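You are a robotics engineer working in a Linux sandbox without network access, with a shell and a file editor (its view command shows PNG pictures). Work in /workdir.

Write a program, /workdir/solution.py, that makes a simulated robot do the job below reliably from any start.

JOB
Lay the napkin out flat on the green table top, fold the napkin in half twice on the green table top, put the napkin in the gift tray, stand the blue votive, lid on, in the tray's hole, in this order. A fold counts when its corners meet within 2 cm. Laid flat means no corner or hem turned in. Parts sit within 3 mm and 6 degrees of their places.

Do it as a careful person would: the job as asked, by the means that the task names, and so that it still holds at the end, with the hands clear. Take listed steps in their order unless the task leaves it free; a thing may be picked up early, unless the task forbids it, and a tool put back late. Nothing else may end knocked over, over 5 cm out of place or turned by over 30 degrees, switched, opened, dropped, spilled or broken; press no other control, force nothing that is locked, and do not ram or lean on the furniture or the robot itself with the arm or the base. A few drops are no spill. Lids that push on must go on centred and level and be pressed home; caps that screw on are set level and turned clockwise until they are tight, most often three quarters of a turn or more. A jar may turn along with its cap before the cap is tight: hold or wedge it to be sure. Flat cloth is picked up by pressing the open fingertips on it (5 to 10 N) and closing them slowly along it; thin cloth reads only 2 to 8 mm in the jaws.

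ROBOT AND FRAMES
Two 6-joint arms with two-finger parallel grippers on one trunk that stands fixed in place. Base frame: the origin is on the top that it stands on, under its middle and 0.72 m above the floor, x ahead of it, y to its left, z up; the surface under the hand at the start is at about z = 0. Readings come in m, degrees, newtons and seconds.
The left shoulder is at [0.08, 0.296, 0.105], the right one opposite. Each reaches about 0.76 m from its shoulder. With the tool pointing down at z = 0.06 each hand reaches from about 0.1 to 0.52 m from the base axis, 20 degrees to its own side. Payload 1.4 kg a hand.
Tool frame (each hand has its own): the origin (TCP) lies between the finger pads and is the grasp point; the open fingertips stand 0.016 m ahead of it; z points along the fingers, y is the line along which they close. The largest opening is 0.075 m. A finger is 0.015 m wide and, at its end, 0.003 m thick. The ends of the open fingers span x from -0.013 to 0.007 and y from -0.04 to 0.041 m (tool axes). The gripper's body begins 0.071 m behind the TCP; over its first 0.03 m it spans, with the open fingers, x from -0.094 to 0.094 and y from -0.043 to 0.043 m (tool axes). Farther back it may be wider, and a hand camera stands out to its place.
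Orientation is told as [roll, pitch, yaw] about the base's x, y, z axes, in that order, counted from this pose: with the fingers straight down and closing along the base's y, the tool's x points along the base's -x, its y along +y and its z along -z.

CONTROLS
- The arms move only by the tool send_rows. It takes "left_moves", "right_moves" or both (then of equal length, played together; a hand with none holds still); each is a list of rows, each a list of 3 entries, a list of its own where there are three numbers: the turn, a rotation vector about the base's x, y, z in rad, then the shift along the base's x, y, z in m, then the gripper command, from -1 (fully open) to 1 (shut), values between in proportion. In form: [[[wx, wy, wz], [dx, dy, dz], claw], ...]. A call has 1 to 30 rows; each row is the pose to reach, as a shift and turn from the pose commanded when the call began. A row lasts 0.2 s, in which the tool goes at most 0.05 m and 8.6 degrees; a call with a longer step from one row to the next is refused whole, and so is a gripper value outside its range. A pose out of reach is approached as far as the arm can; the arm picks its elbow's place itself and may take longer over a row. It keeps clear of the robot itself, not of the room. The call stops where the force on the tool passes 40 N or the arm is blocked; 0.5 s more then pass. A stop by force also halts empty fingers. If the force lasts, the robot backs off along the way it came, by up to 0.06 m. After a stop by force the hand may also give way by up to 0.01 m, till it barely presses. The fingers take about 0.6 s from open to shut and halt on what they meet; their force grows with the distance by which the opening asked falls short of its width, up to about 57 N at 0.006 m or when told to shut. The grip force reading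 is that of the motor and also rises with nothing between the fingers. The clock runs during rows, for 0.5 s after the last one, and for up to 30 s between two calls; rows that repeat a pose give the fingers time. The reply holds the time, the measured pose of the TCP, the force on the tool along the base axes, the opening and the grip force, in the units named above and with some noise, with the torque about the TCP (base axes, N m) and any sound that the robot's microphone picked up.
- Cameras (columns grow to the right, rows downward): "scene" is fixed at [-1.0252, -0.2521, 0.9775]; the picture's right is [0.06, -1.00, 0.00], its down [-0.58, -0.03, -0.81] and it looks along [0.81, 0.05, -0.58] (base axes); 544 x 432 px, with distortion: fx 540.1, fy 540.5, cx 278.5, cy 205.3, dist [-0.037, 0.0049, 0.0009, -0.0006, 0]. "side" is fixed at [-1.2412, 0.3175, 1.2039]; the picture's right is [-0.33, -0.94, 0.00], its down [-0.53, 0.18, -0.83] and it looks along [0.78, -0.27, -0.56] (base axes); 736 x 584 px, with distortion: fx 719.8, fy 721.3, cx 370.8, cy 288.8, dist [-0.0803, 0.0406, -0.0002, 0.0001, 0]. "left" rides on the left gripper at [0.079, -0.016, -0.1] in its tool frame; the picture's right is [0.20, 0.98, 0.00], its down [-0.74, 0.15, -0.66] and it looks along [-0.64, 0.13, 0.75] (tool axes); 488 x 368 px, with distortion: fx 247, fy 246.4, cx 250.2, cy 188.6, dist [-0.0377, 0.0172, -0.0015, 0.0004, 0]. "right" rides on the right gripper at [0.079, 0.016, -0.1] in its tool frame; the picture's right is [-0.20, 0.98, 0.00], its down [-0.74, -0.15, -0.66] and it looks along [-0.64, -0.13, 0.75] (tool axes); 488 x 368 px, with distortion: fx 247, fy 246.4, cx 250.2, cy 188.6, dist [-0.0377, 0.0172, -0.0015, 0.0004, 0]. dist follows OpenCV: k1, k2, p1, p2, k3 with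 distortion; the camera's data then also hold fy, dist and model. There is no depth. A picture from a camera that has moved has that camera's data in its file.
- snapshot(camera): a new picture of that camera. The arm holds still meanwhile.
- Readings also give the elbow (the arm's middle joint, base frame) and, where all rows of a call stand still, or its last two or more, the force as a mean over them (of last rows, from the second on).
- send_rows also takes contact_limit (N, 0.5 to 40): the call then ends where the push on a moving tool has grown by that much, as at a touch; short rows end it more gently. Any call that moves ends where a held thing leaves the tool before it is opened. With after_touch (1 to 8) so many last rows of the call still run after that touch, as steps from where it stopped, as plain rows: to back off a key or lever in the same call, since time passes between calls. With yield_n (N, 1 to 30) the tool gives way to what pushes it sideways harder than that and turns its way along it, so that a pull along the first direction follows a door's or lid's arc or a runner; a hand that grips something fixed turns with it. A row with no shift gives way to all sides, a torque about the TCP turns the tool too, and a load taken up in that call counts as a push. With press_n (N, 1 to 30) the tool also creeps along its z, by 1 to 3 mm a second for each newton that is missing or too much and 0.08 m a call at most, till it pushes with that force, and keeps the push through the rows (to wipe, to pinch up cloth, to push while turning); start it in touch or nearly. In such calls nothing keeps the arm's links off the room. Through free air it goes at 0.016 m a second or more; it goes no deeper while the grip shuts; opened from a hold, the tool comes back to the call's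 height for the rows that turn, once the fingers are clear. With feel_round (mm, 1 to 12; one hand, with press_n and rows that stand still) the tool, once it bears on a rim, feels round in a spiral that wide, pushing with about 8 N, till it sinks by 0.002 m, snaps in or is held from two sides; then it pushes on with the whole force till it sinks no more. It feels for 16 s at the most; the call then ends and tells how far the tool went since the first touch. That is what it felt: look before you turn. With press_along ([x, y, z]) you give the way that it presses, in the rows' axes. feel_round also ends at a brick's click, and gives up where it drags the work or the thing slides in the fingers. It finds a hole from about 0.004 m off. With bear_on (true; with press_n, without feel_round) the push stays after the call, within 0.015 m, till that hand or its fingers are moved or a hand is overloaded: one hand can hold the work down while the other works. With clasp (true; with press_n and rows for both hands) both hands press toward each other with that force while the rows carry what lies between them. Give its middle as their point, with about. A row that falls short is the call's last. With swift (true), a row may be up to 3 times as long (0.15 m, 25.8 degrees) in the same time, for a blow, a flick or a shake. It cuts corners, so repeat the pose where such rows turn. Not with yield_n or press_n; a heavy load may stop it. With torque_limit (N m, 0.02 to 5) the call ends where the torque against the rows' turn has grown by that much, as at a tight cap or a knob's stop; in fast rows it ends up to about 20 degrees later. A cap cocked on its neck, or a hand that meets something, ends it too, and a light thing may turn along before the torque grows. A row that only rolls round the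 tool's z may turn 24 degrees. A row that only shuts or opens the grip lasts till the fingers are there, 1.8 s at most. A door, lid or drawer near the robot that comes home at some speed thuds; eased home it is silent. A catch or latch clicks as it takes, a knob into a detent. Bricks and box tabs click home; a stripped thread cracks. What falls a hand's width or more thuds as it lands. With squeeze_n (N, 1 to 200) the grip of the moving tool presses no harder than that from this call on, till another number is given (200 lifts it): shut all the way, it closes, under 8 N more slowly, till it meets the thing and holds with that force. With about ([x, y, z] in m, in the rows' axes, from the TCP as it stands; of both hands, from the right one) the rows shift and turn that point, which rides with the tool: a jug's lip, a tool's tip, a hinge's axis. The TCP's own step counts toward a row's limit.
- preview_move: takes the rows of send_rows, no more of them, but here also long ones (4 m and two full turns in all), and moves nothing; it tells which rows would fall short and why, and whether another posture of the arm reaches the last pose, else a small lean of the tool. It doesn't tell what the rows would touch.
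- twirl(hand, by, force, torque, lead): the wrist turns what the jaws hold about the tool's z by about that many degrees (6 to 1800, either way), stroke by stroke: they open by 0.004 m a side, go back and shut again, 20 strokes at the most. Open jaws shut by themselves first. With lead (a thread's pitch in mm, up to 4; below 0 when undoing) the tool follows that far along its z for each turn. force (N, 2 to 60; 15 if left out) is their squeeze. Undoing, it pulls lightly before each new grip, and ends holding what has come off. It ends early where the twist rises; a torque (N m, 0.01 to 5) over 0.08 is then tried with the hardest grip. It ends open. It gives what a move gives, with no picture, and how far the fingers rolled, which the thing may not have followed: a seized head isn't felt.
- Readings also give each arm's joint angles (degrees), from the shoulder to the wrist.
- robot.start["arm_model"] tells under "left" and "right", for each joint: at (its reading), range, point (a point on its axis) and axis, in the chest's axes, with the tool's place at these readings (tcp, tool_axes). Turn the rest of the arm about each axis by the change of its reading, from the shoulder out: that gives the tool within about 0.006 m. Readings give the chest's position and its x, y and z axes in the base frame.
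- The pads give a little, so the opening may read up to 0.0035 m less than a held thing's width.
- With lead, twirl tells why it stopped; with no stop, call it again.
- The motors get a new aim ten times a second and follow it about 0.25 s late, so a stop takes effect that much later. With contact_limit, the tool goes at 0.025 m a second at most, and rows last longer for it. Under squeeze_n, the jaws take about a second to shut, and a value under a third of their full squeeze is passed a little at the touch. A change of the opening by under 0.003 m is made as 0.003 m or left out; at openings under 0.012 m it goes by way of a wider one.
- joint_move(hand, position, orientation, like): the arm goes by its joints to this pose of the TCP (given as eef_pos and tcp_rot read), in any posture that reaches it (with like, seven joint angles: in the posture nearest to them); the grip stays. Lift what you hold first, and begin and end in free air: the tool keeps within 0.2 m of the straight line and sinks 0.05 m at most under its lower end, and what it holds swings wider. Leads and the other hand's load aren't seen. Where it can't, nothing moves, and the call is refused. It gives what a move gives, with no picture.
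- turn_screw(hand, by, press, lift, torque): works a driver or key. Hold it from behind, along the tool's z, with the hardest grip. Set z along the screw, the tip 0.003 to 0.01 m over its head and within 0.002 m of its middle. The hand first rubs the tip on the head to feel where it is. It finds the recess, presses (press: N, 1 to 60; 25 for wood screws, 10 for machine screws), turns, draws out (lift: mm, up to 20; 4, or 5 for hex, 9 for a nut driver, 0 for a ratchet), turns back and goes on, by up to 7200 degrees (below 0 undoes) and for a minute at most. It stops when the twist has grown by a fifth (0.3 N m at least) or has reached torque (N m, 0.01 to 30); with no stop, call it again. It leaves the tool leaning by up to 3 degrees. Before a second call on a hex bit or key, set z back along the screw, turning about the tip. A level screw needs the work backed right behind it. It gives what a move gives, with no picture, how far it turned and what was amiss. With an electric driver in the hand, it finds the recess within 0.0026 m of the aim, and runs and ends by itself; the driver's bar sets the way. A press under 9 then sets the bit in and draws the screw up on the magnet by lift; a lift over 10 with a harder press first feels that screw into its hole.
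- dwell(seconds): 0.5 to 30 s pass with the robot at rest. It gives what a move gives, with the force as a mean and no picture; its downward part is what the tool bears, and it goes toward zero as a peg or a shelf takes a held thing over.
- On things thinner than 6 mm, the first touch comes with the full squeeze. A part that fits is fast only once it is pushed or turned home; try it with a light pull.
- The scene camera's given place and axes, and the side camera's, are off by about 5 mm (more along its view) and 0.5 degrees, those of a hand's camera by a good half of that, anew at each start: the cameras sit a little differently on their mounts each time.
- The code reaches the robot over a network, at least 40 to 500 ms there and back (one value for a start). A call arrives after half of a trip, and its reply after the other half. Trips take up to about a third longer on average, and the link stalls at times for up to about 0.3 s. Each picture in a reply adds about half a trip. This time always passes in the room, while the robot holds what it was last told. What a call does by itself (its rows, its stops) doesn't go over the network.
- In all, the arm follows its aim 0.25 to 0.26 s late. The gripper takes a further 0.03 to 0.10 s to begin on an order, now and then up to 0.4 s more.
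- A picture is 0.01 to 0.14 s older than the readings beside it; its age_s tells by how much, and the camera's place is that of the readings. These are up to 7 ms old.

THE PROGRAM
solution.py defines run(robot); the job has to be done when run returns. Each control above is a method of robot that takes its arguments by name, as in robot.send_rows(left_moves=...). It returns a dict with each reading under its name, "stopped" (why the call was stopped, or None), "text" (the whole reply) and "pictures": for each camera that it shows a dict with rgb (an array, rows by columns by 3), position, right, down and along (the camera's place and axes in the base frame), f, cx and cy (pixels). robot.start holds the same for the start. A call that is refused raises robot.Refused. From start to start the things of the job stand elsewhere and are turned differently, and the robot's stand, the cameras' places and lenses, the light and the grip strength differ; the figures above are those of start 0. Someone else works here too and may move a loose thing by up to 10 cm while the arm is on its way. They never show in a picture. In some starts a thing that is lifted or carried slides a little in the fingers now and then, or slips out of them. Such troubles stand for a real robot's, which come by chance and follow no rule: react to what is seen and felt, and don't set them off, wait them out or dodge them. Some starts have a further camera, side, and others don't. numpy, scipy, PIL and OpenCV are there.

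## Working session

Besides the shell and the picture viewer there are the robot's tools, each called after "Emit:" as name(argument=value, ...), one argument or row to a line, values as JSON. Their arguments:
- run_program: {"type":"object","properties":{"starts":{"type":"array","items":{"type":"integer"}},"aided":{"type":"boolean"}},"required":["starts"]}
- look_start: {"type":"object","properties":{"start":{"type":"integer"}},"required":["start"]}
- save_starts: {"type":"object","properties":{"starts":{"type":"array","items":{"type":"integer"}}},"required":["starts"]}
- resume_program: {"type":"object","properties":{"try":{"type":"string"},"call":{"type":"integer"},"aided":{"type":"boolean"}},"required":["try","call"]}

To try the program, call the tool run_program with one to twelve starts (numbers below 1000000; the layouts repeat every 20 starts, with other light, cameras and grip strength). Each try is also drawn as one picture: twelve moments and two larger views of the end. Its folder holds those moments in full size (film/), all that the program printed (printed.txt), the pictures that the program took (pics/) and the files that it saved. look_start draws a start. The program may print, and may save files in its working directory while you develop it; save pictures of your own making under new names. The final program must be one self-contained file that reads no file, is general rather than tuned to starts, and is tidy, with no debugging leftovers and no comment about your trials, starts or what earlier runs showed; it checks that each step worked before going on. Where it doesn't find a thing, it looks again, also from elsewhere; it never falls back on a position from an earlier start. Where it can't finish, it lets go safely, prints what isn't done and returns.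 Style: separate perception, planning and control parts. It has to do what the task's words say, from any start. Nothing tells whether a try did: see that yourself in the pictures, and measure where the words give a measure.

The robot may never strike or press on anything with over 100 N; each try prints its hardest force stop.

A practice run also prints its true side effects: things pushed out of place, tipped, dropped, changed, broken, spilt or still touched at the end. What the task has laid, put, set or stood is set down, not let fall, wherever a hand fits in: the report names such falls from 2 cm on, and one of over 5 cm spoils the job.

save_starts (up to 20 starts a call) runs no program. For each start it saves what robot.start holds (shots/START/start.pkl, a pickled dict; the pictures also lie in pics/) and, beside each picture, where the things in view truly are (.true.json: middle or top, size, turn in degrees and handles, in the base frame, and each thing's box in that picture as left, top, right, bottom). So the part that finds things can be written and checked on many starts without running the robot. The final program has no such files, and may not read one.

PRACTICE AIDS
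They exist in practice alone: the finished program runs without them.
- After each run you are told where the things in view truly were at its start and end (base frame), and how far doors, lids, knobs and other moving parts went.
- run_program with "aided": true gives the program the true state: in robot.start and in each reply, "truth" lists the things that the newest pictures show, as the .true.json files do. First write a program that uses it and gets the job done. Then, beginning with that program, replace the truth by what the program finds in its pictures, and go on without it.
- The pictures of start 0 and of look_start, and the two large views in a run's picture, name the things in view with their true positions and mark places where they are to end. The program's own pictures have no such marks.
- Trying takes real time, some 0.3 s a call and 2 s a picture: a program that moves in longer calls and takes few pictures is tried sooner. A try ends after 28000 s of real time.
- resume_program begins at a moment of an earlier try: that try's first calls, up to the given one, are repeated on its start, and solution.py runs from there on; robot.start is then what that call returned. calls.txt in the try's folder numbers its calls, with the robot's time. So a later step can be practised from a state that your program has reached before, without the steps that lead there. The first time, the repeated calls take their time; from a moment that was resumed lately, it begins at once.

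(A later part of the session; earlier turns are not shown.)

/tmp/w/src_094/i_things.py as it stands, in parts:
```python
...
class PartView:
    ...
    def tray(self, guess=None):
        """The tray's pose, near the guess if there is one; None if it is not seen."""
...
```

View /workdir/view/a.png

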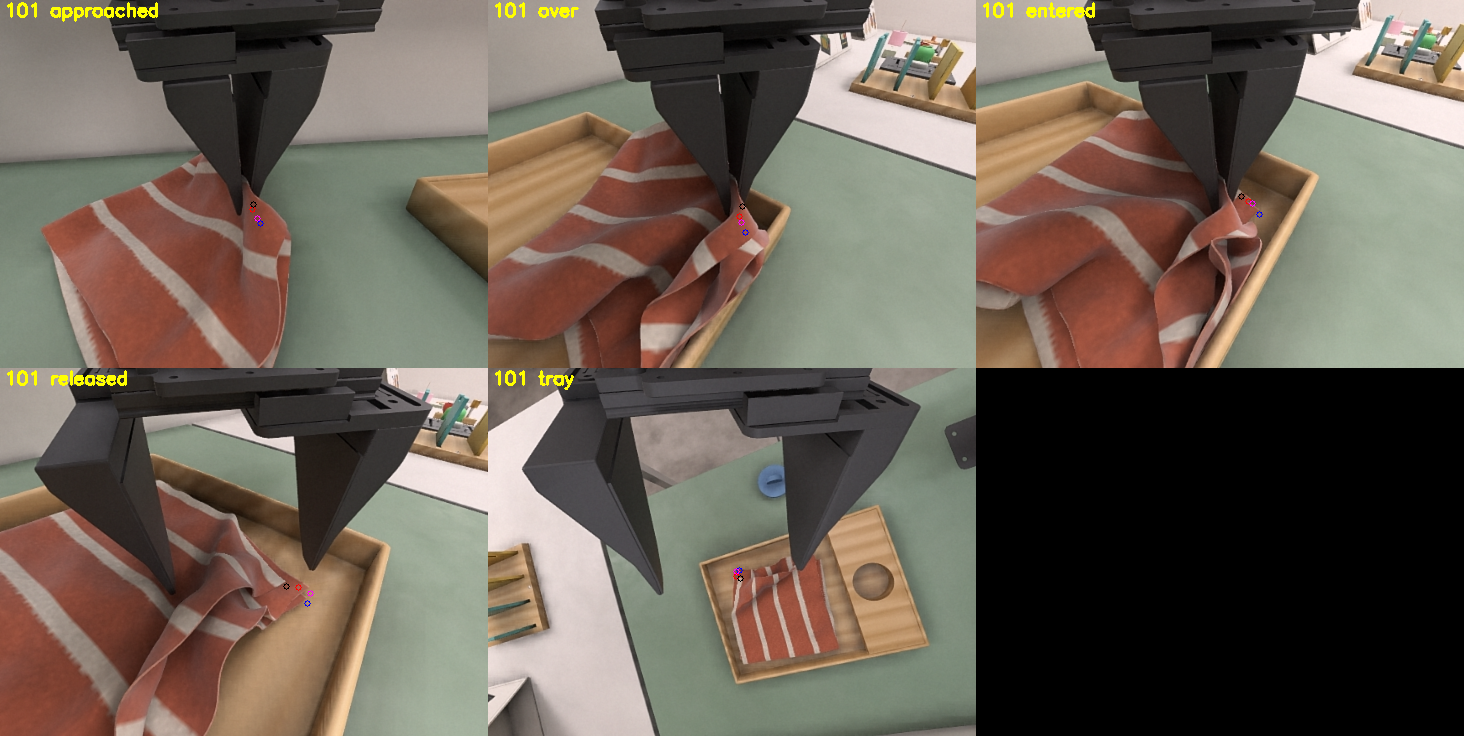

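```bash
cd /workdir
cp -r src /tmp/w/src_101; cat src/i_cloth.py
```

```text
SIDE, LAYER = 0.312, 0.0022              # the napkin, and how thick a layer of it lies
STRIPE_PERIOD, STRIPE_WIDTH = 0.039, 0.0097


@functools.lru_cache(maxsize=2)
def level_grid(x, y, reach_x, reach_y, z, cell):
    steps = [np.arange(middle - reach, middle + reach - cell / 2, cell) for middle, reach in ((x, reach_x), (y, reach_y))]
    return np.dstack(np.meshgrid(*steps, [z])).astype(np.float32)


class TopView:
    """A picture laid onto a level plane, one cell a millimetre; x runs along the columns."""

    CELL = 0.001

    def __init__(self, view, centre, reach, z=0.001):
        self.view, self.z = view, z
        self.origin = np.asarray(centre[:2], float) - reach
        self.points = level_grid(*centre[:2], *np.broadcast_to(reach, 2), z, self.CELL)
        bands = np.array_split(self.points, 8)        # to spare memory
        self.pixels = np.concatenate([view.project(band).astype(np.float32) for band in bands])
        self.seen = view.shows(self.pixels)
        self.red = self.layer(view.colours.red)

    def layer(self, image):
        return cv2.remap(image, self.pixels, None, cv2.INTER_LINEAR)

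    def at(self, layer, xy):
        return sample_at(layer.astype(np.float32, copy=False), (np.asarray(xy) - self.origin) / self.CELL)

    def outline(self, mask):
        """The mask's outer contours, anticlockwise, with points a millimetre apart."""
        loops = []
        for contour in cv2.findContours(mask.astype(np.uint8), cv2.RETR_EXTERNAL, cv2.CHAIN_APPROX_NONE)[0]:
            if len(contour) > 40:
                points = ndimage.gaussian_filter1d(contour[::-1, 0] * self.CELL + self.origin, 1.2, axis=0, mode="wrap")
                arc = np.r_[0, np.cumsum(np.linalg.norm(np.diff(points, axis=0), axis=1))]
                even = np.arange(0, arc[-1], self.CELL)
                loops.append(np.c_[np.interp(even, arc, points[:, 0]), np.interp(even, arc, points[:, 1])])
        return loops


class Corner:
    """A pointed place of the cloth's outline. `sides` are the directions of its two edges, the
    cloth lying to the left of the first; `score` tells how much it looks like a corner of the napkin."""

    def __init__(self, point, sides, score, hem=None, hemmed_side=None, eye=None):
        self.point, self.sides, self.score = point, sides, score
        self.hem, self.hemmed_side = hem, hemmed_side     # white hem or not; the side that the stripes run along
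        self.eye = eye

    @property
    def inward(self):
        return unit(self.sides.sum(0))


class Flaw:
    """A corner that should reach to `vertex`, while the cloth begins only `depth` from there."""

    def __init__(self, vertex, inward, depth):
        self.vertex, self.inward, self.depth = vertex, inward, depth


class ClothView(TopView):
    """The napkin in one picture."""

    def __init__(self, view, centre, reach, open_table, z=0.001):
        super().__init__(view, centre, reach, z)
        self.seen &= open_table(self.points, view.place)
        self._mend_clipping()
        orange = (self.layer(view.colours.orange.astype(np.float32)) > 0.5) & self.seen
        orange = cv2.morphologyEx(orange.astype(np.uint8), cv2.MORPH_OPEN, np.ones((3, 3), np.uint8))
        near = cv2.distanceTransform(1 - orange, cv2.DIST_L2, 3) < 0.016 / self.CELL
        self.cloth = ndimage.binary_opening((self.red > 0.135) & near & self.seen, iterations=2)
        self.table = self.seen & (self.red < 0.135)
        self.area = self.cloth.sum() * self.CELL ** 2

    def _mend_clipping(self):
        """Where the picture clips, white stripes lose their hue, and glare on the table looks like them."""
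        level = self.layer(self.view.colours.brightest)
        disc = cv2.getStructuringElement(cv2.MORPH_ELLIPSE, (17, 17))
        glare = cv2.morphologyEx(((level > 226) & (self.red < 0.3)).astype(np.uint8), cv2.MORPH_OPEN, disc)
        glare = ndimage.binary_dilation(glare, iterations=6) & (self.red < 0.3)
        self.red = np.where(glare, 0.0, np.maximum(self.red, 0.25 * np.clip((level - 226) / 20, 0, 1))).astype(np.float32)

    def grain(self):
        """The stripes' direction, as complex numbers with four times its angle, so that along and across are alike."""
        slope = sum(ndimage.gaussian_filter(self.red, 1.5, order) * part for order, part in (((0, 1), 1), ((1, 0), 1j)))
        return slope ** 4 / (np.abs(slope) ** 2 + 1e-12) * ndimage.binary_erosion(self.cloth, iterations=6)

    def stripe_start(self, point, way):
        """Where a white stripe begins, going that way, if one does so close to the point; else the point."""
        steps = np.arange(-0.02, 0.03, 0.0005)
        band = point + steps[:, None, None] * way + np.linspace(-0.008, 0.008, 5)[:, None] * left_of(way)
        shown = self.at(self.cloth, band) + 1e-6
        red = np.average(self.at(self.red, band), axis=1, weights=shown)
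        stripe, offsets = np.convolve(red, np.full(20, 0.05), "valid"), steps[:-19]
        start = int(np.argmin(np.where(np.abs(offsets) < 0.012, stripe, np.inf)))
        plain = shown.max(1)[start - 6:start + 26].min() > 0.5 and stripe[start] < min(stripe[start - 1], stripe[start + 1], np.median(red) - 0.2)
        return point + offsets[start] * way if plain else point

    def edge_line(self, points):
        """A point and the direction of the line through a piece of outline, and how far the piece strays from it."""
        along = unit(points[-1] - points[0])
        outward, steps = np.array([along[1], -along[0]]), np.arange(-0.005, 0.0041, 0.0005)
        points = points + half_way(self.at(self.red, points[:, None] + steps[:, None] * outward), steps)[:, None] * outward
        middle = points.mean(0)
        direction = np.linalg.svd(points - middle, full_matrices=False)[2][0]
        direction *= np.sign(direction @ along)
        return middle, direction, float(np.std((points - middle) @ left_of(direction)))

    def corners(self):
        found = []
        for loop in self.outline(self.cloth):
            ahead, behind = np.roll(loop, -11, 0) - loop, np.roll(loop, 11, 0) - loop
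            angle = (np.arctan2(behind[:, 1], behind[:, 0]) - np.arctan2(ahead[:, 1], ahead[:, 0])) % (2 * np.pi)
            for i in np.nonzero((angle == ndimage.minimum_filter1d(angle, 21, mode="wrap")) & (angle < np.radians(135)))[0]:
                around = np.roll(loop, 30 - i, 0)[:61]
                outside = loop[i] + 0.006 * np.array([heading(a) for a in np.linspace(0, 6.28, 12)])
                if len(around) == 61 and self.at(self.seen, outside).min() > 0.5:
                    found.append(self._judge(around))
        return sorted(found, key=lambda c: -c.score)

    def _judge(self, around):
        """The corner at the middle of 61 points of outline."""
        (a, first, stray_a), (b, second, stray_b) = self.edge_line(around[35:50]), self.edge_line(around[11:26])
        sides, apex = np.array([first, -second]), around[30]
        angle = (bearing(sides[1]) - bearing(sides[0])) % (2 * np.pi)
        point = apex
        if np.radians(50) < angle < np.radians(140):
            point = crossing(a, first, b, second)
        blunt = max((apex - point) @ unit(sides.sum(0)) - 0.003, 0.0)
        if blunt > 0.003:
            point = apex
        steps = np.arange(0.003, 0.046, 0.0015)
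        u, v = np.meshgrid(steps, steps, indexing="ij")
        patch = point + u[..., None] * sides[0] + v[..., None] * sides[1]
        red = self.at(self.red, patch)
        whiteness = np.clip((np.percentile(red, 75) * 0.93 - red) / 0.36, 0, 1)
        weight = np.exp(-(u * u + v * v) / (2 * 0.02 ** 2)) * self.at(self.seen, patch)
        missing = np.average(red < 0.135, weights=weight + 1e-9)
        fits = []
        for hemmed_side, depth in enumerate((v, u)):
            for hem in (True, False):
                phase = wrap((depth if hem else -depth) - STRIPE_WIDTH / 2, STRIPE_PERIOD)
                phase = np.where(hem | (depth > STRIPE_WIDTH), phase, 1.0)
                white = np.clip((STRIPE_WIDTH / 2 - np.abs(phase)) / 0.004 + 0.5, 0, 1)
                fits.append((np.average(np.abs(white - whiteness), weights=weight + 1e-9), hem, hemmed_side))
        misfit, hem, hemmed_side = min(fits)
        faults = np.array([(angle - np.pi / 2) / np.radians(14), blunt / 0.002, max(stray_a, stray_b) / 0.0009,
                           misfit / 0.2, missing / 0.2])
        return Corner(point, sides, float(1 / (1 + 0.25 * faults @ faults) ** 2), hem, hemmed_side, self.view.place)


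class OpenCorner:
    """A corner of the folded napkin in which hems meet, as one picture shows it. `sides` lead from there along its edges.
    `top` is the corner of the top layer, told by its stripes; lower layers reach `beyond` that along each side."""

    STEPS = np.arange(-0.015, 0.095, 0.001)

    def __init__(self, seen, vertex, sides, stripe_way):
        order = slice(None, None, 1 if abs(sides[0] @ stripe_way) < 0.5 else -1)
        along, across = sides[order]
        red = seen.at(seen.red, vertex + self.STEPS[:, None, None] * along + self.STEPS[:, None] * across)
        cloth = red > 0.135
        white = np.clip((0.85 * np.percentile(red[cloth], 70) - red) / 0.36, 0, 1) * cloth
        rim = np.array([self._rim(mask) for mask in (cloth, cloth.T)])
        top = self._top(white, rim, white_hem=across @ stripe_way > 0)
        self.top = vertex + (self.STEPS[0] + 0.001 * top) @ sides[order]
        self.beyond, self.sides = 0.001 * (top - rim)[order], sides

    @staticmethod
    def _rim(cloth):
        """The row in which the cloth begins, close to the corner."""
        side = np.median(np.argmax(cloth[30:45], axis=1)).astype(int)
        return np.percentile(np.argmax(cloth[:, side + 3:side + 22], axis=0), 25)

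    @staticmethod
    def _top(white, rim, white_hem):
        """Row and column of the top layer's corner. Its first stripes are found, and then followed to their ends."""
        rows, band = np.arange(len(white)), np.arange(-9, 10)
        shape = np.where(np.abs(band) < 5, 1 / 9, -1 / 10)
        middles = np.array([5, 44]) if white_hem else np.array([34])

        def contrast(column, slope):
            columns = column + slope * (rows[:, None, None] - rim[0]) + middles[:, None] + band
            values = ndimage.map_coordinates(white, np.broadcast_arrays(rows[:, None, None], columns), order=1, mode="nearest")
            return (values @ shape).mean(1)

        inner = (rows > rim[0] + 14) & (rows < rim[0] + 48)
        column, slope = max(itertools.product(rim[1] + np.arange(-4, 27), np.linspace(-0.12, 0.12, 9)), key=lambda line: contrast(*line)[inner].mean())
        run = contrast(column, slope)
        gain = np.cumsum((run - 0.55 * np.median(run[inner]))[:int(rim[0]) + 35][::-1])[::-1]
        return np.array([np.argmax(gain), column])


class ClothMap:
    """The napkin as several pictures show it together."""

    def __init__(self, centre, reach, open_table):
        self.centre, self.reach, self.open_table = centre, reach, open_table
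        self.views = []

    def add(self, view):
        latest = ClothView(view, self.centre, self.reach, self.open_table)
        self.views.append(latest)
        self.table = np.any([v.table for v in self.views], axis=0)
        self.cloth = np.any([v.cloth for v in self.views], axis=0) & ~self.table
        if self.cloth.any():
            self.cloth &= largest_part(ndimage.binary_dilation(self.cloth, iterations=25))
        self.points = latest.points[self.cloth].astype(float)
        self.area = self.cloth.sum() * latest.CELL ** 2

    def near_end(self):
        """The map of only that part of the cloth which is nearest to the robot."""
        part = ClothMap([self.points[:, 0].min() + 0.03, self.centre[1]], (0.06, 0.3), self.open_table)
        for seen in self.views:
            part.add(seen.view)
        return part

    def region(self):
        """Points all over the cloth and a little beyond."""
        box = self.rectangle()[0]
        box = box + 0.02 * np.array([unit(point - box.mean(0)) for point in box])
        return np.array([at_height(a + (b - a) * share, 0.0) for a, b in zip(box, np.roll(box, -1, 0)) for share in np.arange(0, 1, 0.25)]
                        + [at_height(box.mean(0), 0.0)])

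    def unseen_rim(self):
        """Points next to the cloth that no picture has shown yet."""
        grid = self.views[0]
        rim = ndimage.binary_dilation(self.cloth, iterations=10) & ~np.any([v.seen for v in self.views], axis=0)
        points = grid.points[rim]
        return points[self.open_table(points, np.array([0.2, 0.0, 1.0]))]

    def corners(self):
        """All pictures' corners, best first, each only once."""
        kept = []
        for corner in sorted((c for v in self.views for c in v.corners()), key=lambda c: -c.score):
            if all(np.linalg.norm(corner.point - k.point) > 0.014 for k in kept):
                kept.append(corner)
        return kept

    @property
    def squarish(self):
        return self.area > 0.68 * SIDE ** 2 and self.rectangle()[1] > 0.78

    @property
    def nearly_flat(self):
        return self.area > 0.91 * SIDE ** 2 and self.squarish

    def square_corners(self):
        """The four corners of a napkin that lies nearly open, judged also by how well they fill out its quadrangle."""
        box, points, seen, found = self.quadrangle(), self.points[:, :2], self.corners(), []
        for i, vertex in enumerate(box):
            sides = np.array([unit(box[(i + 1) % 4] - vertex), unit(box[i - 1] - vertex)])
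            depth = (points - vertex) @ unit(sides.sum(0))
            tip = points[depth < depth.min() + 0.002].mean(0)
            fill = 1 / (1 + (max(depth.min(), 0.0) / 0.012) ** 2)
            near = [c for c in seen if np.linalg.norm(c.point - tip) < 0.014 or c.score > 0.5 and np.linalg.norm(c.point - vertex) < 0.07]
            if near and near[0].score > 0.5:
                found.append(near[0])
            else:
                found.append(Corner(tip, sides, fill * (0.3 + 0.6 * (near[0].score if near else 0.0))))
        return found

    def edge_likeness(self, start, end):
        """From 0 to 1: whether the cloth lies to the left of that line, with its stripes along or across it."""
        along = unit(end - start)
        share, depth = ((self.views[0].points[..., :2] - start) @ direction for direction in (along, left_of(along)))
        band = self.cloth & (depth > 0.0) & (depth < 0.05) & (share > 0.0) & (share < np.linalg.norm(end - start))
        grain = np.concatenate([view.grain()[band] for view in self.views])
        square = np.real(grain.sum() * np.exp(-4j * bearing(along))) / (np.abs(grain).sum() + 1e-9)
        return np.interp(square, [-0.5, 0.3], [0.4, 1.0]) * np.mean(depth[self.cloth] > -0.02) ** 1.5

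    def edge_from(self, corner, side):
        """The outline from a corner on, along one of its sides, for as long as it leads away from it."""
        loops = self.views[0].outline(self.cloth)
        if not loops:
            return np.zeros((0, 2))
        loop = min(loops, key=lambda points: np.linalg.norm(points - corner.point, axis=1).min())[::1 - 2 * side]
        points = np.roll(loop, -np.argmin(np.linalg.norm(loop - corner.point, axis=1)), 0)[:340]
        distance = np.linalg.norm(points - corner.point, axis=1)
        astray = np.nonzero((np.maximum.accumulate(distance) > distance + 0.006)
                            | (distance < 0.8 * np.arange(len(points)) * TopView.CELL - 0.012))[0]
        return points[:astray[0]] if len(astray) else points

    def has_moved(self, view):
        """Whether a new picture shows bare table well inside the cloth's outline, which is vague for a heap."""
        tolerance = 0.008 if self.rectangle()[1] > 0.88 else 0.024
        inside = cv2.distanceTransform(self.cloth.astype(np.uint8), cv2.DIST_L2, 3) > tolerance / TopView.CELL
        seen = ClothView(view, self.centre, self.reach, self.open_table)
        steep = np.linalg.norm(seen.points - view.place, axis=-1) < 1.7 * view.place[2]
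        return np.sum(inside & steep & seen.table) > 300

    def rectangle(self):
        """The smallest rectangle round the cloth: its corners, anticlockwise, and the share that the cloth fills."""
        box = cv2.boxPoints(cv2.minAreaRect(self.points[:, :2].astype(np.float32) * 1000)).astype(float) / 1000
        box = box[np.argsort([bearing(p - box.mean(0)) for p in box])]
        return box, self.area / np.prod(np.linalg.norm(box[1:3] - box[:2], axis=1) + TopView.CELL)

    def side_points(self, start, end):
        """Points of the outline near that side of the rectangle as the pictures show them, and how much each is to be trusted."""
        outward, depths = -left_of(unit(end - start)), np.arange(-0.004, 0.04, 0.001)
        thickness, steps = LAYER * min(SIDE ** 2 / self.area, 4), np.arange(-0.005, 0.0041, 0.0005)
        points, weights = [], []
        for station, view in itertools.product(np.linspace(start, end, 36)[3:-3], self.views):
            inside = view.at(self.cloth, station - depths[:, None] * outward) > 0.5
            line = station + (np.arange(0.012, -0.008, -0.001) - depths[np.argmax(inside)])[:, None] * outward
            cloth = view.at(view.cloth, line) > 0.5
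            if inside.any() and cloth.any() and not cloth[0] and view.at(view.seen, line[3:]).min() > 0.5:
                edge = line[np.argmax(cloth)]
                slant = (edge - view.view.place[:2]) @ outward / view.view.place[2]
                shift = half_way(view.at(view.red, edge + steps[:, None] * outward)[None], steps)[0]
                points.append(edge + (shift - thickness * max(slant, 0.0)) * outward)
                weights.append(1 / (1 + (slant / 0.25) ** 2) ** 2)
        return np.array(points), np.array(weights)

    def side_line(self, start, end):
        """A point and the direction of the line along the outline near that side of the rectangle."""
        along, (points, weights) = unit(end - start), self.side_points(start, end)
        if len(points) < 8:
            return start, along
        run, depth, misses = (points - start) @ along, (points - start) @ left_of(along), 0.0
        for _ in range(6):
            slope, offset = np.polyfit(run, depth, 1, w=np.sqrt(weights / np.hypot(misses, 0.001)))
            misses = depth - slope * run - offset
        return start + offset * left_of(along), unit(along + slope * left_of(along))

    def quadrangle(self):
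        """Where the lines along the cloth's four sides meet: near right, far right, far left, near left."""
        box = self.rectangle()[0]
        lines = [self.side_line(start, end) for start, end in zip(box, np.roll(box, -1, 0))]
        return np.array([crossing(*lines[i - 1], *lines[i]) for i in range(4)])

    def flaws(self):
        """For a napkin that lies nearly open: the corners that are not out and flat, the worst first."""
        box, corners, found = self.quadrangle(), self.corners(), []
        for i, vertex in enumerate(box):
            inward = unit(unit(box[(i + 1) % 4] - vertex) + unit(box[i - 1] - vertex))
            depths = np.arange(-0.02, 0.08, 0.001)
            lines = vertex + depths[:, None, None] * inward + np.linspace(-0.004, 0.004, 3)[:, None] * left_of(inward)
            depth = depths[np.argmax(self.views[0].at(self.cloth, lines).max(1) > 0.5)]
            score = max((c.score for c in corners if np.linalg.norm(c.point - vertex) < 0.02), default=0.0)
            if score < (0.25 if depth < 0.009 else 0.7):
                found.append(Flaw(vertex, inward, depth))
        return sorted(found, key=lambda flaw: -flaw.depth)

    def stripe_way(self):
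        """The direction from the whitest hem into the cloth. Going that way, a white stripe starts at the napkin's middle."""
        box, hems = self.quadrangle(), []
        for start, end in zip(box, np.roll(box, -1, 0)):
            inward = left_of(unit(end - start))
            band = np.linspace(start, end, 60)[6:-6, None] + np.arange(0.002, 0.009, 0.001)[:, None] * inward
            reds = np.concatenate([view.at(view.red, band)[view.at(view.cloth, band) > 0.5] for view in self.views])
            hems.append((reds.mean() if len(reds) else np.inf, inward))
        return min(hems, key=lambda hem: hem[0])[1]

    def open_corner(self, index, stripe_way):
        """That corner of the folded napkin's quadrangle, in the picture that shows it most nearly from above."""
        box = self.quadrangle()
        vertex, sides = box[index], np.array([unit(box[(index + step) % 4] - box[index]) for step in (1, -1)])
        patch = vertex + np.array(list(itertools.product((-0.01, 0.045), repeat=2))) @ sides
        view = min(self.views, key=lambda v: np.linalg.norm(v.view.place[:2] - vertex) / v.view.place[2] - 4 * v.at(v.seen, patch).mean()).view
        height = 0.0028 * min(SIDE ** 2 / self.area, 4)
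        return OpenCorner(ClothView(view, vertex + 0.04 * sides.sum(0), 0.09, self.open_table, height), vertex, sides, stripe_way)

    def lies_neat(self, folds):
        """Whether the outline is that of the napkin lying flat with all its corners out, or with so many true folds."""
        size = SIDE * np.array([(1, 1), (0.5, 1), (0.5, 0.5)][folds])
        if not 0.953 < self.area / size.prod() < 1.25:
            return False
        box = self.quadrangle()
        sides = np.linalg.norm(box - np.roll(box, -1, 0), axis=1).reshape(2, 2)
        if np.abs(sides - size).max() > (0.021, 0.018, 0.02)[folds]:
            return False
        return folds > 0 or not self.flaws()
```

```bash
cd /workdir; cat src/k_flatplan.py; python3 /tmp/w/hist.py 094
```

```text
class Lay:
    """A way to lay the cloth down: the held edge runs along y through `point`, with that share of it on the first
    hold's side, and the rest trails from it away from the robot (`trail` 1) or toward it (-1). In a lay that is
    `turned`, the cloth doubles back under the held edge, so that its other end lies near the robot, underside up."""

    def __init__(self, point, share, trail, worth=1.0, turned=False):
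        self.point, self.share, self.trail, self.worth, self.turned = np.array(point), share, trail, worth, turned
        self.line, self.hands = -trail * np.pi / 2, HANDS[::trail]

    def places(self, width):
        return [self.point + (s - self.share) * width * heading(self.line) for s in (0, 1)]


NEAR_LAY, FAR_LAY = Lay([0.064, 0.0], 0.5, 1), Lay([0.34, 0.0], 0.5, -1, 0.6)       # between the mast and the sill
HEAP_LAY = Lay([0.315, 0.0], 0.5, -1, 0.6)
CORNER_LAYS = Lay([0.064, 0.138], 0, 1), Lay([0.064, -0.138], 1, 1)       # the side at the held corner stays in reach
TURNED_LAY = Lay([0.197, 0.0], 0.5, 1, turned=True)


class Gather:
    """Draws a corner away from the wall, where no hand can stand upright on it: the fingers ruck up the cloth
    behind the corner, the nearer one standing still."""

    FROM, STROKE = 0.335, 0.055

    def __init__(self, hold, arms):
        corner = hold.corner
        way = min((*corner.sides, corner.inward), key=lambda direction: direction[0])
        found = easiest_pinch(arms, Across(corner.point + 0.07 * way + 0.022 * corner.inward, bearing(way), FULL_OPENING))
        self.hand, self.start = found or (None, None)
        self.shift = self.STROKE * way

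    def __bool__(self):
        return self.hand is not None

    def moves(self, start):
        """From where the hand has touched down."""
        way = at_height(unit(self.start.gather), 0.0)
        return [Move(start + way * stroke / 2, opening=FULL_OPENING - stroke) for stroke in np.linspace(0, self.STROKE, 5)[1:]]


class Spread:
    """Two holds on one edge, the cloth lying to the left of the way from the first to the second. They are at most
    `widest` apart on the cloth, and `whole` if they are surely the edge's ends. `promise` tells what spreading them will do."""

    def __init__(self, holds, widest, promise, lays, whole=False):
        self.holds, self.widest, self.promise, self.lays, self.whole = holds, widest, promise, lays, whole
        self.carry = self.lay = self.gathers = None

    def repeats(self, pair):
        return cdist([hold.point for hold in self.holds], pair).min(1).max() < 0.05

    def plan(self, arms, may_gather=True):
        """Chooses how to lay the cloth down and how to hold it; returns the worth of that."""
        self.gathers = [Gather(hold, arms) if may_gather and hold.corner and hold.point[0] > Gather.FROM else None for hold in self.holds]
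        holds = [hold.shifted(gather.shift) if gather else hold for hold, gather in zip(self.holds, self.gathers)]
        line, best = bearing(self.holds[1].point - self.holds[0].point), 0.0
        for lay in self.lays:
            swing = wrap(lay.line - line)
            if abs(swing) < np.radians(115) and lay.worth > best:
                goals = [hold.moved(place, swing + wrap(line + back - hold.line))
                         for hold, place, back in zip(holds, lay.places(self.widest), (0.0, np.pi))]
                carry = Carry(arms, dict(zip(lay.hands, holds)), dict(zip(lay.hands, goals)))
                worth = lay.worth / (1 + 0.02 * carry.cost + (carry.cost / 8) ** 3)
                if worth > best:
                    best, self.carry, self.lay = worth, carry, lay
        return self.promise * best * (0.85 if any(self.gathers) else 1.0)

    def after_gathers(self, napkin, arms):
        """The same spread with its corners where they have got to; None if it cannot be made."""
        holds, corners = [], [corner for corner in napkin.corners() if corner.score > 0.15]
        for side, (hold, gather) in enumerate(zip(self.holds, self.gathers)):
            hold = hold.shifted(gather.shift) if gather else hold
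            near = [c for c in corners if np.linalg.norm(c.point - hold.point) < (0.06 if gather else 0.03)]
            holds.append(Hold.at_corner(near[0], side) if near and self.holds[side].corner else hold)
        spread = Spread(holds, self.widest, self.promise, self.lays, self.whole)
        return spread if spread.plan(arms, may_gather=False) else None

    def region(self):
        """Points all over where the cloth will lie."""
        first, second = self.lay.places(min(self.widest, SIDE) + 0.04)
        back, ahead = (-0.13, 0.11) if self.lay.turned else (0.0, self.lay.trail * SIDE)
        return np.array([at_height(first + (second - first) * a + [back + (ahead - back) * b, 0.0], 0.0)
                         for a in np.linspace(0, 1, 5) for b in np.linspace(0, 1, 5) if a in (0, 1) or b in (0, 0.5, 1)])


class Hang:
    """The way of the two hands that hold a spread, from their `aims` on the table up and down again."""

    FARTHEST = 0.38        # hanging cloth stays in front of the sill
    SWEEP = 0.018          # the hands land moving toward each other, so that the corners beside them trail outward

    def __init__(self, spread, arms, aims):
        self.arms, self.carry, self.trail = arms, spread.carry, np.array([spread.lay.trail, 0.0])
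        self.points, self.yaws = {h: aims[h][0] for h in HANDS}, {h: yaw_of(aims[h][1]) for h in HANDS}
        left, right = (self.carry.lay[h].place + self.carry.lay[h].gather for h in HANDS)
        self.taken, self.laid, self.end = (self.points["left"] - self.points["right"])[:2], left - right, (left + right) / 2
        self.widest = np.linalg.norm(self.laid) + 0.028
        self.gap = min(np.linalg.norm(self.taken), self.widest)
        self.top = 0.31 if spread.whole else 0.33       # a corner may hang lower than a side is long
        self.over, self.turned = np.array([0.21, self.end[1]]), spread.lay.turned

    def stage(self, centre, z, gap=None, done=1.0):
        """The hands that share of the way through their turn; one that would be too far swings round the other."""
        gap = gap or self.gap
        across = gap * heading(bearing(self.taken) + done * wrap(bearing(self.laid) - bearing(self.taken)))
        places = {h: centre + SIGN[h] * across / 2 for h in HANDS}
        near, far = sorted(HANDS, key=lambda h: places[h][0])
        places[near][0] = np.clip(places[near][0], 0.07, self.FARTHEST)
        ahead = min(abs(across[0]), self.FARTHEST - places[near][0])
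        places[far] = places[near] + [ahead, SIGN[far] * np.sign(across[1]) * np.sqrt(gap ** 2 - ahead ** 2)]
        back = wrap(bearing(places["left"] - places["right"]) - bearing(across))
        return {h: Move.easy(self.arms[h], at_height(places[h], z), self.yaws[h] + done * self.carry.turns[h] + back) for h in HANDS}

    def lift(self):
        middle = (self.points["left"] + self.points["right"])[:2] / 2
        return [{h: Move(self.points[h] + UP * 0.04) for h in HANDS}, self.stage((2 * middle + self.over) / 3, 0.15, done=0.35),
                self.stage((middle + 2 * self.over) / 3, 0.24, done=0.7), self.stage(self.over, self.top)]

    def stretched(self):
        return self.stage(self.over, self.top, self.widest)

    def shake(self):
        return [self.stage(self.over + [x, 0.0], self.top + z) for x, z in [(0.04, 0.02), (-0.04, 0.0)] * 3]

    def ready(self):
        return self.stage(np.array([0.228 if self.trail[0] > 0 else 0.07, self.end[1]]), self.top)

    def lay(self):
        """Stages and speeds. Toward the wall the hem is tossed out under the sill, so that it is drawn back taut."""
        if self.turned:
            way = [(0.096, self.top, 0.34), (0.096, self.top - 0.005, 0.17), (0.101, 0.09 + self.top / 2, 0.4), (0.315, 0.085, 0.17)]
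        elif self.trail[0] > 0:
            way = [(0.36, self.top, 0.34), (0.36, self.top - 0.005, 0.17), (0.355, 0.09 + self.top / 2, 0.4)]
        else:
            way = [(0.036, self.top - 0.025, 0.1), (0.08, self.top - 0.06, 0.17)]
        way.append((self.end[0] + 0.044 * self.trail[0], 0.035, 0.17))
        stages = [(self.stage(np.array([x, self.end[1]]), z), speed) for x, z, speed in way]
        for run, z, sweep in ((0.02, 0.022, 0.0), (0.004, 0.012, 0.55 * self.SWEEP), (0.0, 0.008, self.SWEEP)):
            centre, half = self.end + run * self.trail, (self.gap / 2 - sweep) * unit(self.laid)
            stages.append(({h: Move(tip_over(centre + SIGN[h] * half, z, p.axes), p.axes) for h, p in self.carry.lay.items()}, 0.17))
        return stages

    def releases(self):
        """The pinches to undo at the end, which also takes back the sweep."""
        return {h: Pinch(p.place, p.axes, p.opening, p.gather - 0.75 * SIGN[h] * self.SWEEP * unit(self.laid))
                for h, p in self.carry.lay.items()}


def hold_at_end(napkin, point, line):
    """A hold where the outline comes to an end, be that a corner or not."""
    points = napkin.points[:, :2]
    return Hold(point, bearing(points[np.linalg.norm(points - point, axis=1) < 0.05].mean(0) - point), line, care=1.0)


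def outermost(napkin, direction, line):
    """A hold at the end of the cloth that lies farthest in that direction."""
    return hold_at_end(napkin, napkin.points[np.argmax(napkin.points[:, :2] @ heading(direction)), :2], line)


def soundness(*corners):
    """From 0 to 1: how safely the corners can be held. A pinch on a flawed corner creases it further."""
    return np.prod([np.interp(corner.score, [0.1, 0.6], [0.4, 1.0]) for corner in corners])


def edge_spread(corners, lay, arms):
    """The spread by the two corners at the ends of an edge."""
    holds = [Hold.at_corner(corner, side).clear_of(arms[lay.hands[side]]) for side, corner in enumerate(corners)]
    return Spread(holds, SIDE, soundness(*corners), [lay], True)


def turning_spreads(napkin, arms, tried):
    """For an open napkin that has been laid by its near edge and has its far end tucked under, which no hanging undoes.
    Turned over, that end can be wiped out and taken."""
    if napkin.squarish:
        spread = edge_spread(napkin.square_corners()[::-3], TURNED_LAY, arms)
        if any(map(spread.repeats, tried)):
            spread.promise *= 3.2
            yield spread


def corner_spreads(napkin, corners):
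    """Spreads by two corners that may be neighbours: they lay the napkin out."""
    for a, b in itertools.permutations(corners, 2):
        apart, line = np.linalg.norm(b.point - a.point), bearing(b.point - a.point)
        holds = Hold.at_corner(a, 0), Hold.at_corner(b, 1)
        askew = max(abs(wrap(holds[0].line - line)), abs(wrap(holds[1].line - line - np.pi)))
        if not 0.22 < apart < SIDE + 0.02 or askew > np.radians(55):
            continue
        off = np.linalg.norm(napkin.edge_from(a, 0) - b.point, axis=1)
        length = max(np.argmin(off) * TopView.CELL, apart) if off.min(initial=1.0) < 0.01 else max(apart, SIDE - 0.03)
        agree = napkin.squarish or (a.hemmed_side, b.hemmed_side) == ((0, 1) if a.hem == b.hem else (1, 0))
        promise = soundness(a, b) * np.interp(SIDE - length, [0.0, 0.035, 0.09], [1.7, 1.1, 0.6])
        promise *= (1.0 if agree else 0.7) * napkin.edge_likeness(a.point, b.point) / (1 + 0.3 * askew)
        yield Spread(holds, SIDE, promise, [NEAR_LAY] if napkin.nearly_flat else [NEAR_LAY, FAR_LAY], agree and length > SIDE - 0.03)


def side_spreads(napkin, corners):
    """Spreads by a corner and the far end of one of its edges: they bare the edge on its other side."""
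    for corner, side in itertools.product(corners, (0, 1)):
        edge, sense = napkin.edge_from(corner, side), 1 - 2 * side
        end = max(edge, key=lambda point: point @ heading(bearing(corner.sides[side]) + 0.1 * sense), default=corner.point)
        apart, line = np.linalg.norm(end - corner.point), bearing(end - corner.point)
        bend = sense * wrap(line - bearing(corner.sides[side]))
        if apart > 0.21 and np.radians(-20) < bend < np.radians(36):
            holds = Hold.at_corner(corner, side), hold_at_end(napkin, end, line + np.pi)
            promise = corner.score ** 0.6 * np.interp(apart, [0.21, 0.28], [0.6, 0.9]) * (1 - (bend / np.radians(55)) ** 2)
            promise *= napkin.edge_likeness(*(corner.point, end)[::sense]) * (0.6 if napkin.squarish else 1.0)
            yield Spread(holds[::sense], SIDE + 0.005, promise, [CORNER_LAYS[side], FAR_LAY])


def blind_spreads(napkin):
    """Spreads by the two ends of a heap: a corner then hangs lowest, and comes to lie open toward the robot."""
    for line in np.radians([90, 70, 110, 50, 130, 30, 150]):
        holds = outermost(napkin, line + np.pi, line), outermost(napkin, line, line + np.pi)
        apart = np.linalg.norm(holds[1].point - holds[0].point)
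        if apart > 0.19:
            promise = (0.4 + 0.5 * min(apart, SIDE)) * np.interp(napkin.area / SIDE ** 2, [0.4, 0.7], [1.0, 0.5])
            yield Spread(holds, SIDE + 0.05, promise, [HEAP_LAY])


def best_spread(napkin, arms, tried):
    """The most promising spread that the arms can make, or None. The pairs of points in `tried` have been of little use."""
    heaped = napkin.area < 0.31 * SIDE ** 2
    corners = [c for c in (napkin.square_corners() if napkin.squarish else napkin.corners()) if c.score > (0.9 if heaped else 0.08 if napkin.squarish else 0.15)][:6]
    spreads = [*turning_spreads(napkin, arms, tried), *corner_spreads(napkin, corners), *side_spreads(napkin, corners), *blind_spreads(napkin)]
    for spread in spreads:
        spread.promise *= 0.7 ** sum(spread.repeats(pair) for pair in tried)
    best, best_worth = None, 0.08
    for spread in sorted(spreads, key=lambda s: -s.promise):
        if spread.promise > best_worth:
            worth = spread.plan(arms)
            if worth > best_worth:
                best, best_worth = spread, worth
    return best


def best_streak(napkin, arms, tried, directions=YAWS[::3]):
    """The hand and the pinch for picking the cloth up by its end in one of the directions, or None."""
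    options = []
    for direction, (hand, arm) in itertools.product(directions, arms.items()):
        hold = outermost(napkin, direction, direction + np.pi)
        grips = Grips(arm, hold)
        if len(grips.q):
            stale = sum(cdist([hold.point], pair).min() < 0.05 for pair in tried)
            outlying = np.linalg.norm(hold.point - napkin.points[:, :2].mean(0))
            options.append((0.2 * grips.costs[0] + stale - 5 * outlying, hand, hold.pinch(grips.axes[0])))
    return min(options, key=lambda option: option[0])[1:] if options else None


class Wipe:
    """Smooths a corner that stands up or is turned over. One finger pins the cloth, while the other skims outward
    over it and then presses the corner down."""

    LEAST, TILT = 0.012, np.radians(5)

    def __init__(self, flaw, arms):
        begin = np.clip(2 * flaw.depth + 0.014, 0.04, 0.068)        # of the outer finger, from the vertex
        self.stroke = min(begin - 0.008, FULL_OPENING - self.LEAST)
        hold = Across(flaw.vertex + (begin - self.stroke) * flaw.inward, bearing(flaw.inward), self.LEAST + self.stroke)
        self.hand, end = easiest_pinch(arms, hold) or (None, None)
        if self.hand:
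            self.inward = at_height(unit(end.gather), 0.0)
            self.start = Pinch(end.place + self.stroke / 2 * self.inward[:2], end.axes, self.LEAST)

    def moves(self, start, axes):
        """From where the hand has touched down."""
        moves = []
        for share, tilt in [(share, self.TILT) for share in np.linspace(0.0, 1.0, 6)] + [(1.0, 0.0)] * 3:
            opening = self.LEAST + self.stroke * share
            point = start - self.inward * self.stroke / 2 * share + UP * tilt * opening / 2
            moves.append(Move(point, turn(tilt * np.cross(UP, self.inward)) @ axes, opening))
        return moves
172 s0:.22 |ppF s1:.38 |pCN s2:.61 g s3:.55 |CCN s4:.91 w s5:.91 |CCZ s6:.57 w s7:.56 |CCN s8:.4 |ppF s9:.28 |ppF s10:.37 |ppF s11:.65 |CCN s12:.88 |CCN s13:.82 |CCN s14:.84 |CCN s15:.84 g s16:.81 |ppN s17:.75 |CCZ s18:.45 |CCN s19:.49 |ppF s20:.47 |ppF s21:.51 |CpN s22:.59 |CCN s23:.89 w w s24:.91 |pCZ X s25:.91 w s26:.91 

173 s0:.2 |ppF s1:.32 |ppF s2:.36 |CCN s3:.43 |CCN s4:.53 |pCN s5:.7 |CCZ X s6:.32 |pCN s7:.39 |pCN s8:.38 |CpN s9:.41 |pCN s10:.77 |pCZ s11:.5 |CCN s12:.93 w s13:.93 |CCZ X s14:.31 |pCN s15:.33 |pCN X s16:.33 |ppF s17:.56 |CpN s18:.62 |CpF s19:.69 |CCN s20:.87 w s21:.87 |CCZ X s22:.49 |ppF s23:.43 

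174 s0:.22 |ppF s1:.38 |CCN s2:.8 |CCZ s3:.59 |CCN s4:.96 FLAT@147 s5:.49 <1 True> s6:.27 <2 False 36 B> |S s7:.3 |ppF s8:.31 |ppF s9:.39 g s10:.39 |pCN s11:.78 g s12:.76 |CCN s13:.85 |CCZ s14:.6 w s15:.6 |CpN s16:.91 |CpZ s17:.59 |CCN s18:.94 FLAT@654 s19:.5 <1 True> s20:.26 <2 True 16 B> DEL |S s21:.35 |pCN s22:.36 |CCN s23:.6 

175 s0:.22 |ppF s1:.37 |CCN s2:.72 |CCN s3:.84 |CCZ X s4:.84 |CCZ s5:.6 w s6:.6 |CCN s7:.96 w s8:.95 FLAT@307 s9:.5 <1 True> s10:.27 <2 False 33 B> |S s11:.39 |CCN s12:.49 |CCN X s13:.49 |pCF s14:.55 g s15:.52 |CCN s16:.95 w s17:.95 |CCZ s18:.64 w w s19:.63 |CpN s20:.96 w s21:.95 |CCZ X s22:.95 w w s23:.93 |CCZ s24:.65 

176 s0:.23 |ppF s1:.36 |CCN s2:.55 |CCN s3:.58 |CCN s4:.56 |CCF s5:.86 g s6:.85 |CCN s7:.93 w w s8:.93 g s9:.88 |CCN s10:.85 |CCZ s11:.63 w s12:.63 |CCN s13:.94 w w s14:.94 |CpZ s15:.62 |CCN s16:.97 FLAT@668 s17:.97 s18:.97 s19:.48 <1 True> |CCF X s20:.39 |pCN s21:.67 |pCZ X s22:.67 |pCZ s23:.34 w s24:.34 

177 s0:.25 |ppF s1:.31 |CpN s2:.86 |CCN X s3:.86 |CCZ s4:.64 |pCN s5:.75 |CCZ s6:.5 |CpN s7:.95 w s8:.95 |CCZ s9:.63 |CCN s10:.93 g s11:.9 |CCN s12:.94 w s13:.94 |CCZ s14:.63 w s15:.63 |pCN s16:.95 FLAT@610 s17:.5 <1 True> |CCF X s18:.37 |ppF s19:.42 |CCN s20:.45 |CCN s21:.86 |CCZ s22:.6 w s23:.6 

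178 s0:.21 |ppF s1:.4 |CCN s2:.95 w s3:.95 |CCZ s4:.66 w s5:.66 |CCN s6:.97 w s7:.97 g s8:.96 |CCN s9:.92 w s10:.92 |CCZ s11:.66 w w s12:.65 |CCN s13:.98 FLAT@473 s14:.51 <1 True> s15:.27 <2 True 33 A> |S s16:.37 |ppF s17:.44 g s18:.44 |CCN s19:.79 |CCZ s20:.55 w s21:.55 |CpN s22:.75 |CCZ s23:.47 w w s24:.47 

180 s0:.21 |ppF s1:.39 |CCN s2:.94 FLAT@93 s3:.5 <1 True> |CCF s4:.93 FLAT@174 s5:.93 s6:.5 <1 True> s7:.26 <2 True 18 B> DEL |S s8:.28 |CpN s9:.55 |CCF s10:.88 g s11:.87 |CCN s12:.88 w s13:.88 |CCZ s14:.62 w w s15:.63 |CpN s16:.85 |CCZ s17:.61 |CCN s18:.94 FLAT@783 s19:.48 <1 True> |CCF s20:.48 |CCN s21:.45 

181 s0:.2 |ppF s1:.3 |CCN s2:.88 w s3:.88 g s4:.88 |CCN s5:.93 w s6:.93 |CCZ s7:.65 w s8:.65 |CCN s9:.98 FLAT@300 s10:.5 <1 True> s11:.26 <2 True 16 A> DEL |S s12:.3 |CpN s13:.47 |CpF s14:.42 |pCN s15:.49 |pCN X s16:.49 |CCF s17:.55 |pCN s18:.87 w s19:.88 |pCZ X s20:.88 w s21:.89 |pCZ X s22:.89 w s23:.89 g s24:.85 |CCN s25:.93 FLAT@831 s26:.49 <1 True> s27:.25 <2 True 15 B> DEL 

182 s0:.21 |ppF s1:.47 |CCN s2:.94 w s3:.94 |CCZ s4:.64 |CCN s5:.97 FLAT@188 s6:.51 <1 True> s7:.27 <2 False 34 A> |S s8:.3 |ppF s9:.46 |CCN s10:.57 |CCF s11:.81 g s12:.8 |CCN s13:.74 |CCZ s14:.51 |CCN s15:.94 FLAT@573 s16:.49 <1 True> |CCF s17:.94 |CCN X s18:.94 FLAT@669 s19:.5 <1 True> |CCF s20:.5 |pCN s21:.44 |CCN s22:.45 |CCN s23:.43 |ppF s24:.32 

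183 s0:.24 |ppF s1:.26 |ppF s2:.42 |CCN s3:.7 g s4:.69 |CCN s5:.94 FLAT@215 s6:.51 <1 True> |CCF s7:.49 |CCN s8:.48 |CCN s9:.49 |CCN s10:.48 |CCF s11:.51 |CpN s12:.41 |CCF s13:.83 g s14:.76 |CCN s15:.93 w s16:.94 |CCZ s17:.64 |CCN s18:.96 w s19:.96 g s20:.95 |CCN s21:.95 w s22:.95 

184 s0:.22 |ppF s1:.43 |CCN s2:.87 |CCZ X s3:.28 |ppF s4:.39 |CpN s5:.46 |pCN s6:.77 |CCZ s7:.54 w s8:.55 |CCN s9:.85 |CCZ X s10:.85 |CCZ s11:.6 w s12:.6 |pCN s13:.93 FLAT@424 s14:.5 <1 True> s15:.26 <2 True 17 A> DEL |S s16:.32 |CCN s17:.37 |CpN s18:.57 g s19:.55 |CCN s20:.87 w w s21:.88 |CCN s22:.78 |CpZ s23:.49 w w s24:.5 |CCN s25:.97 w s26:.97 
```

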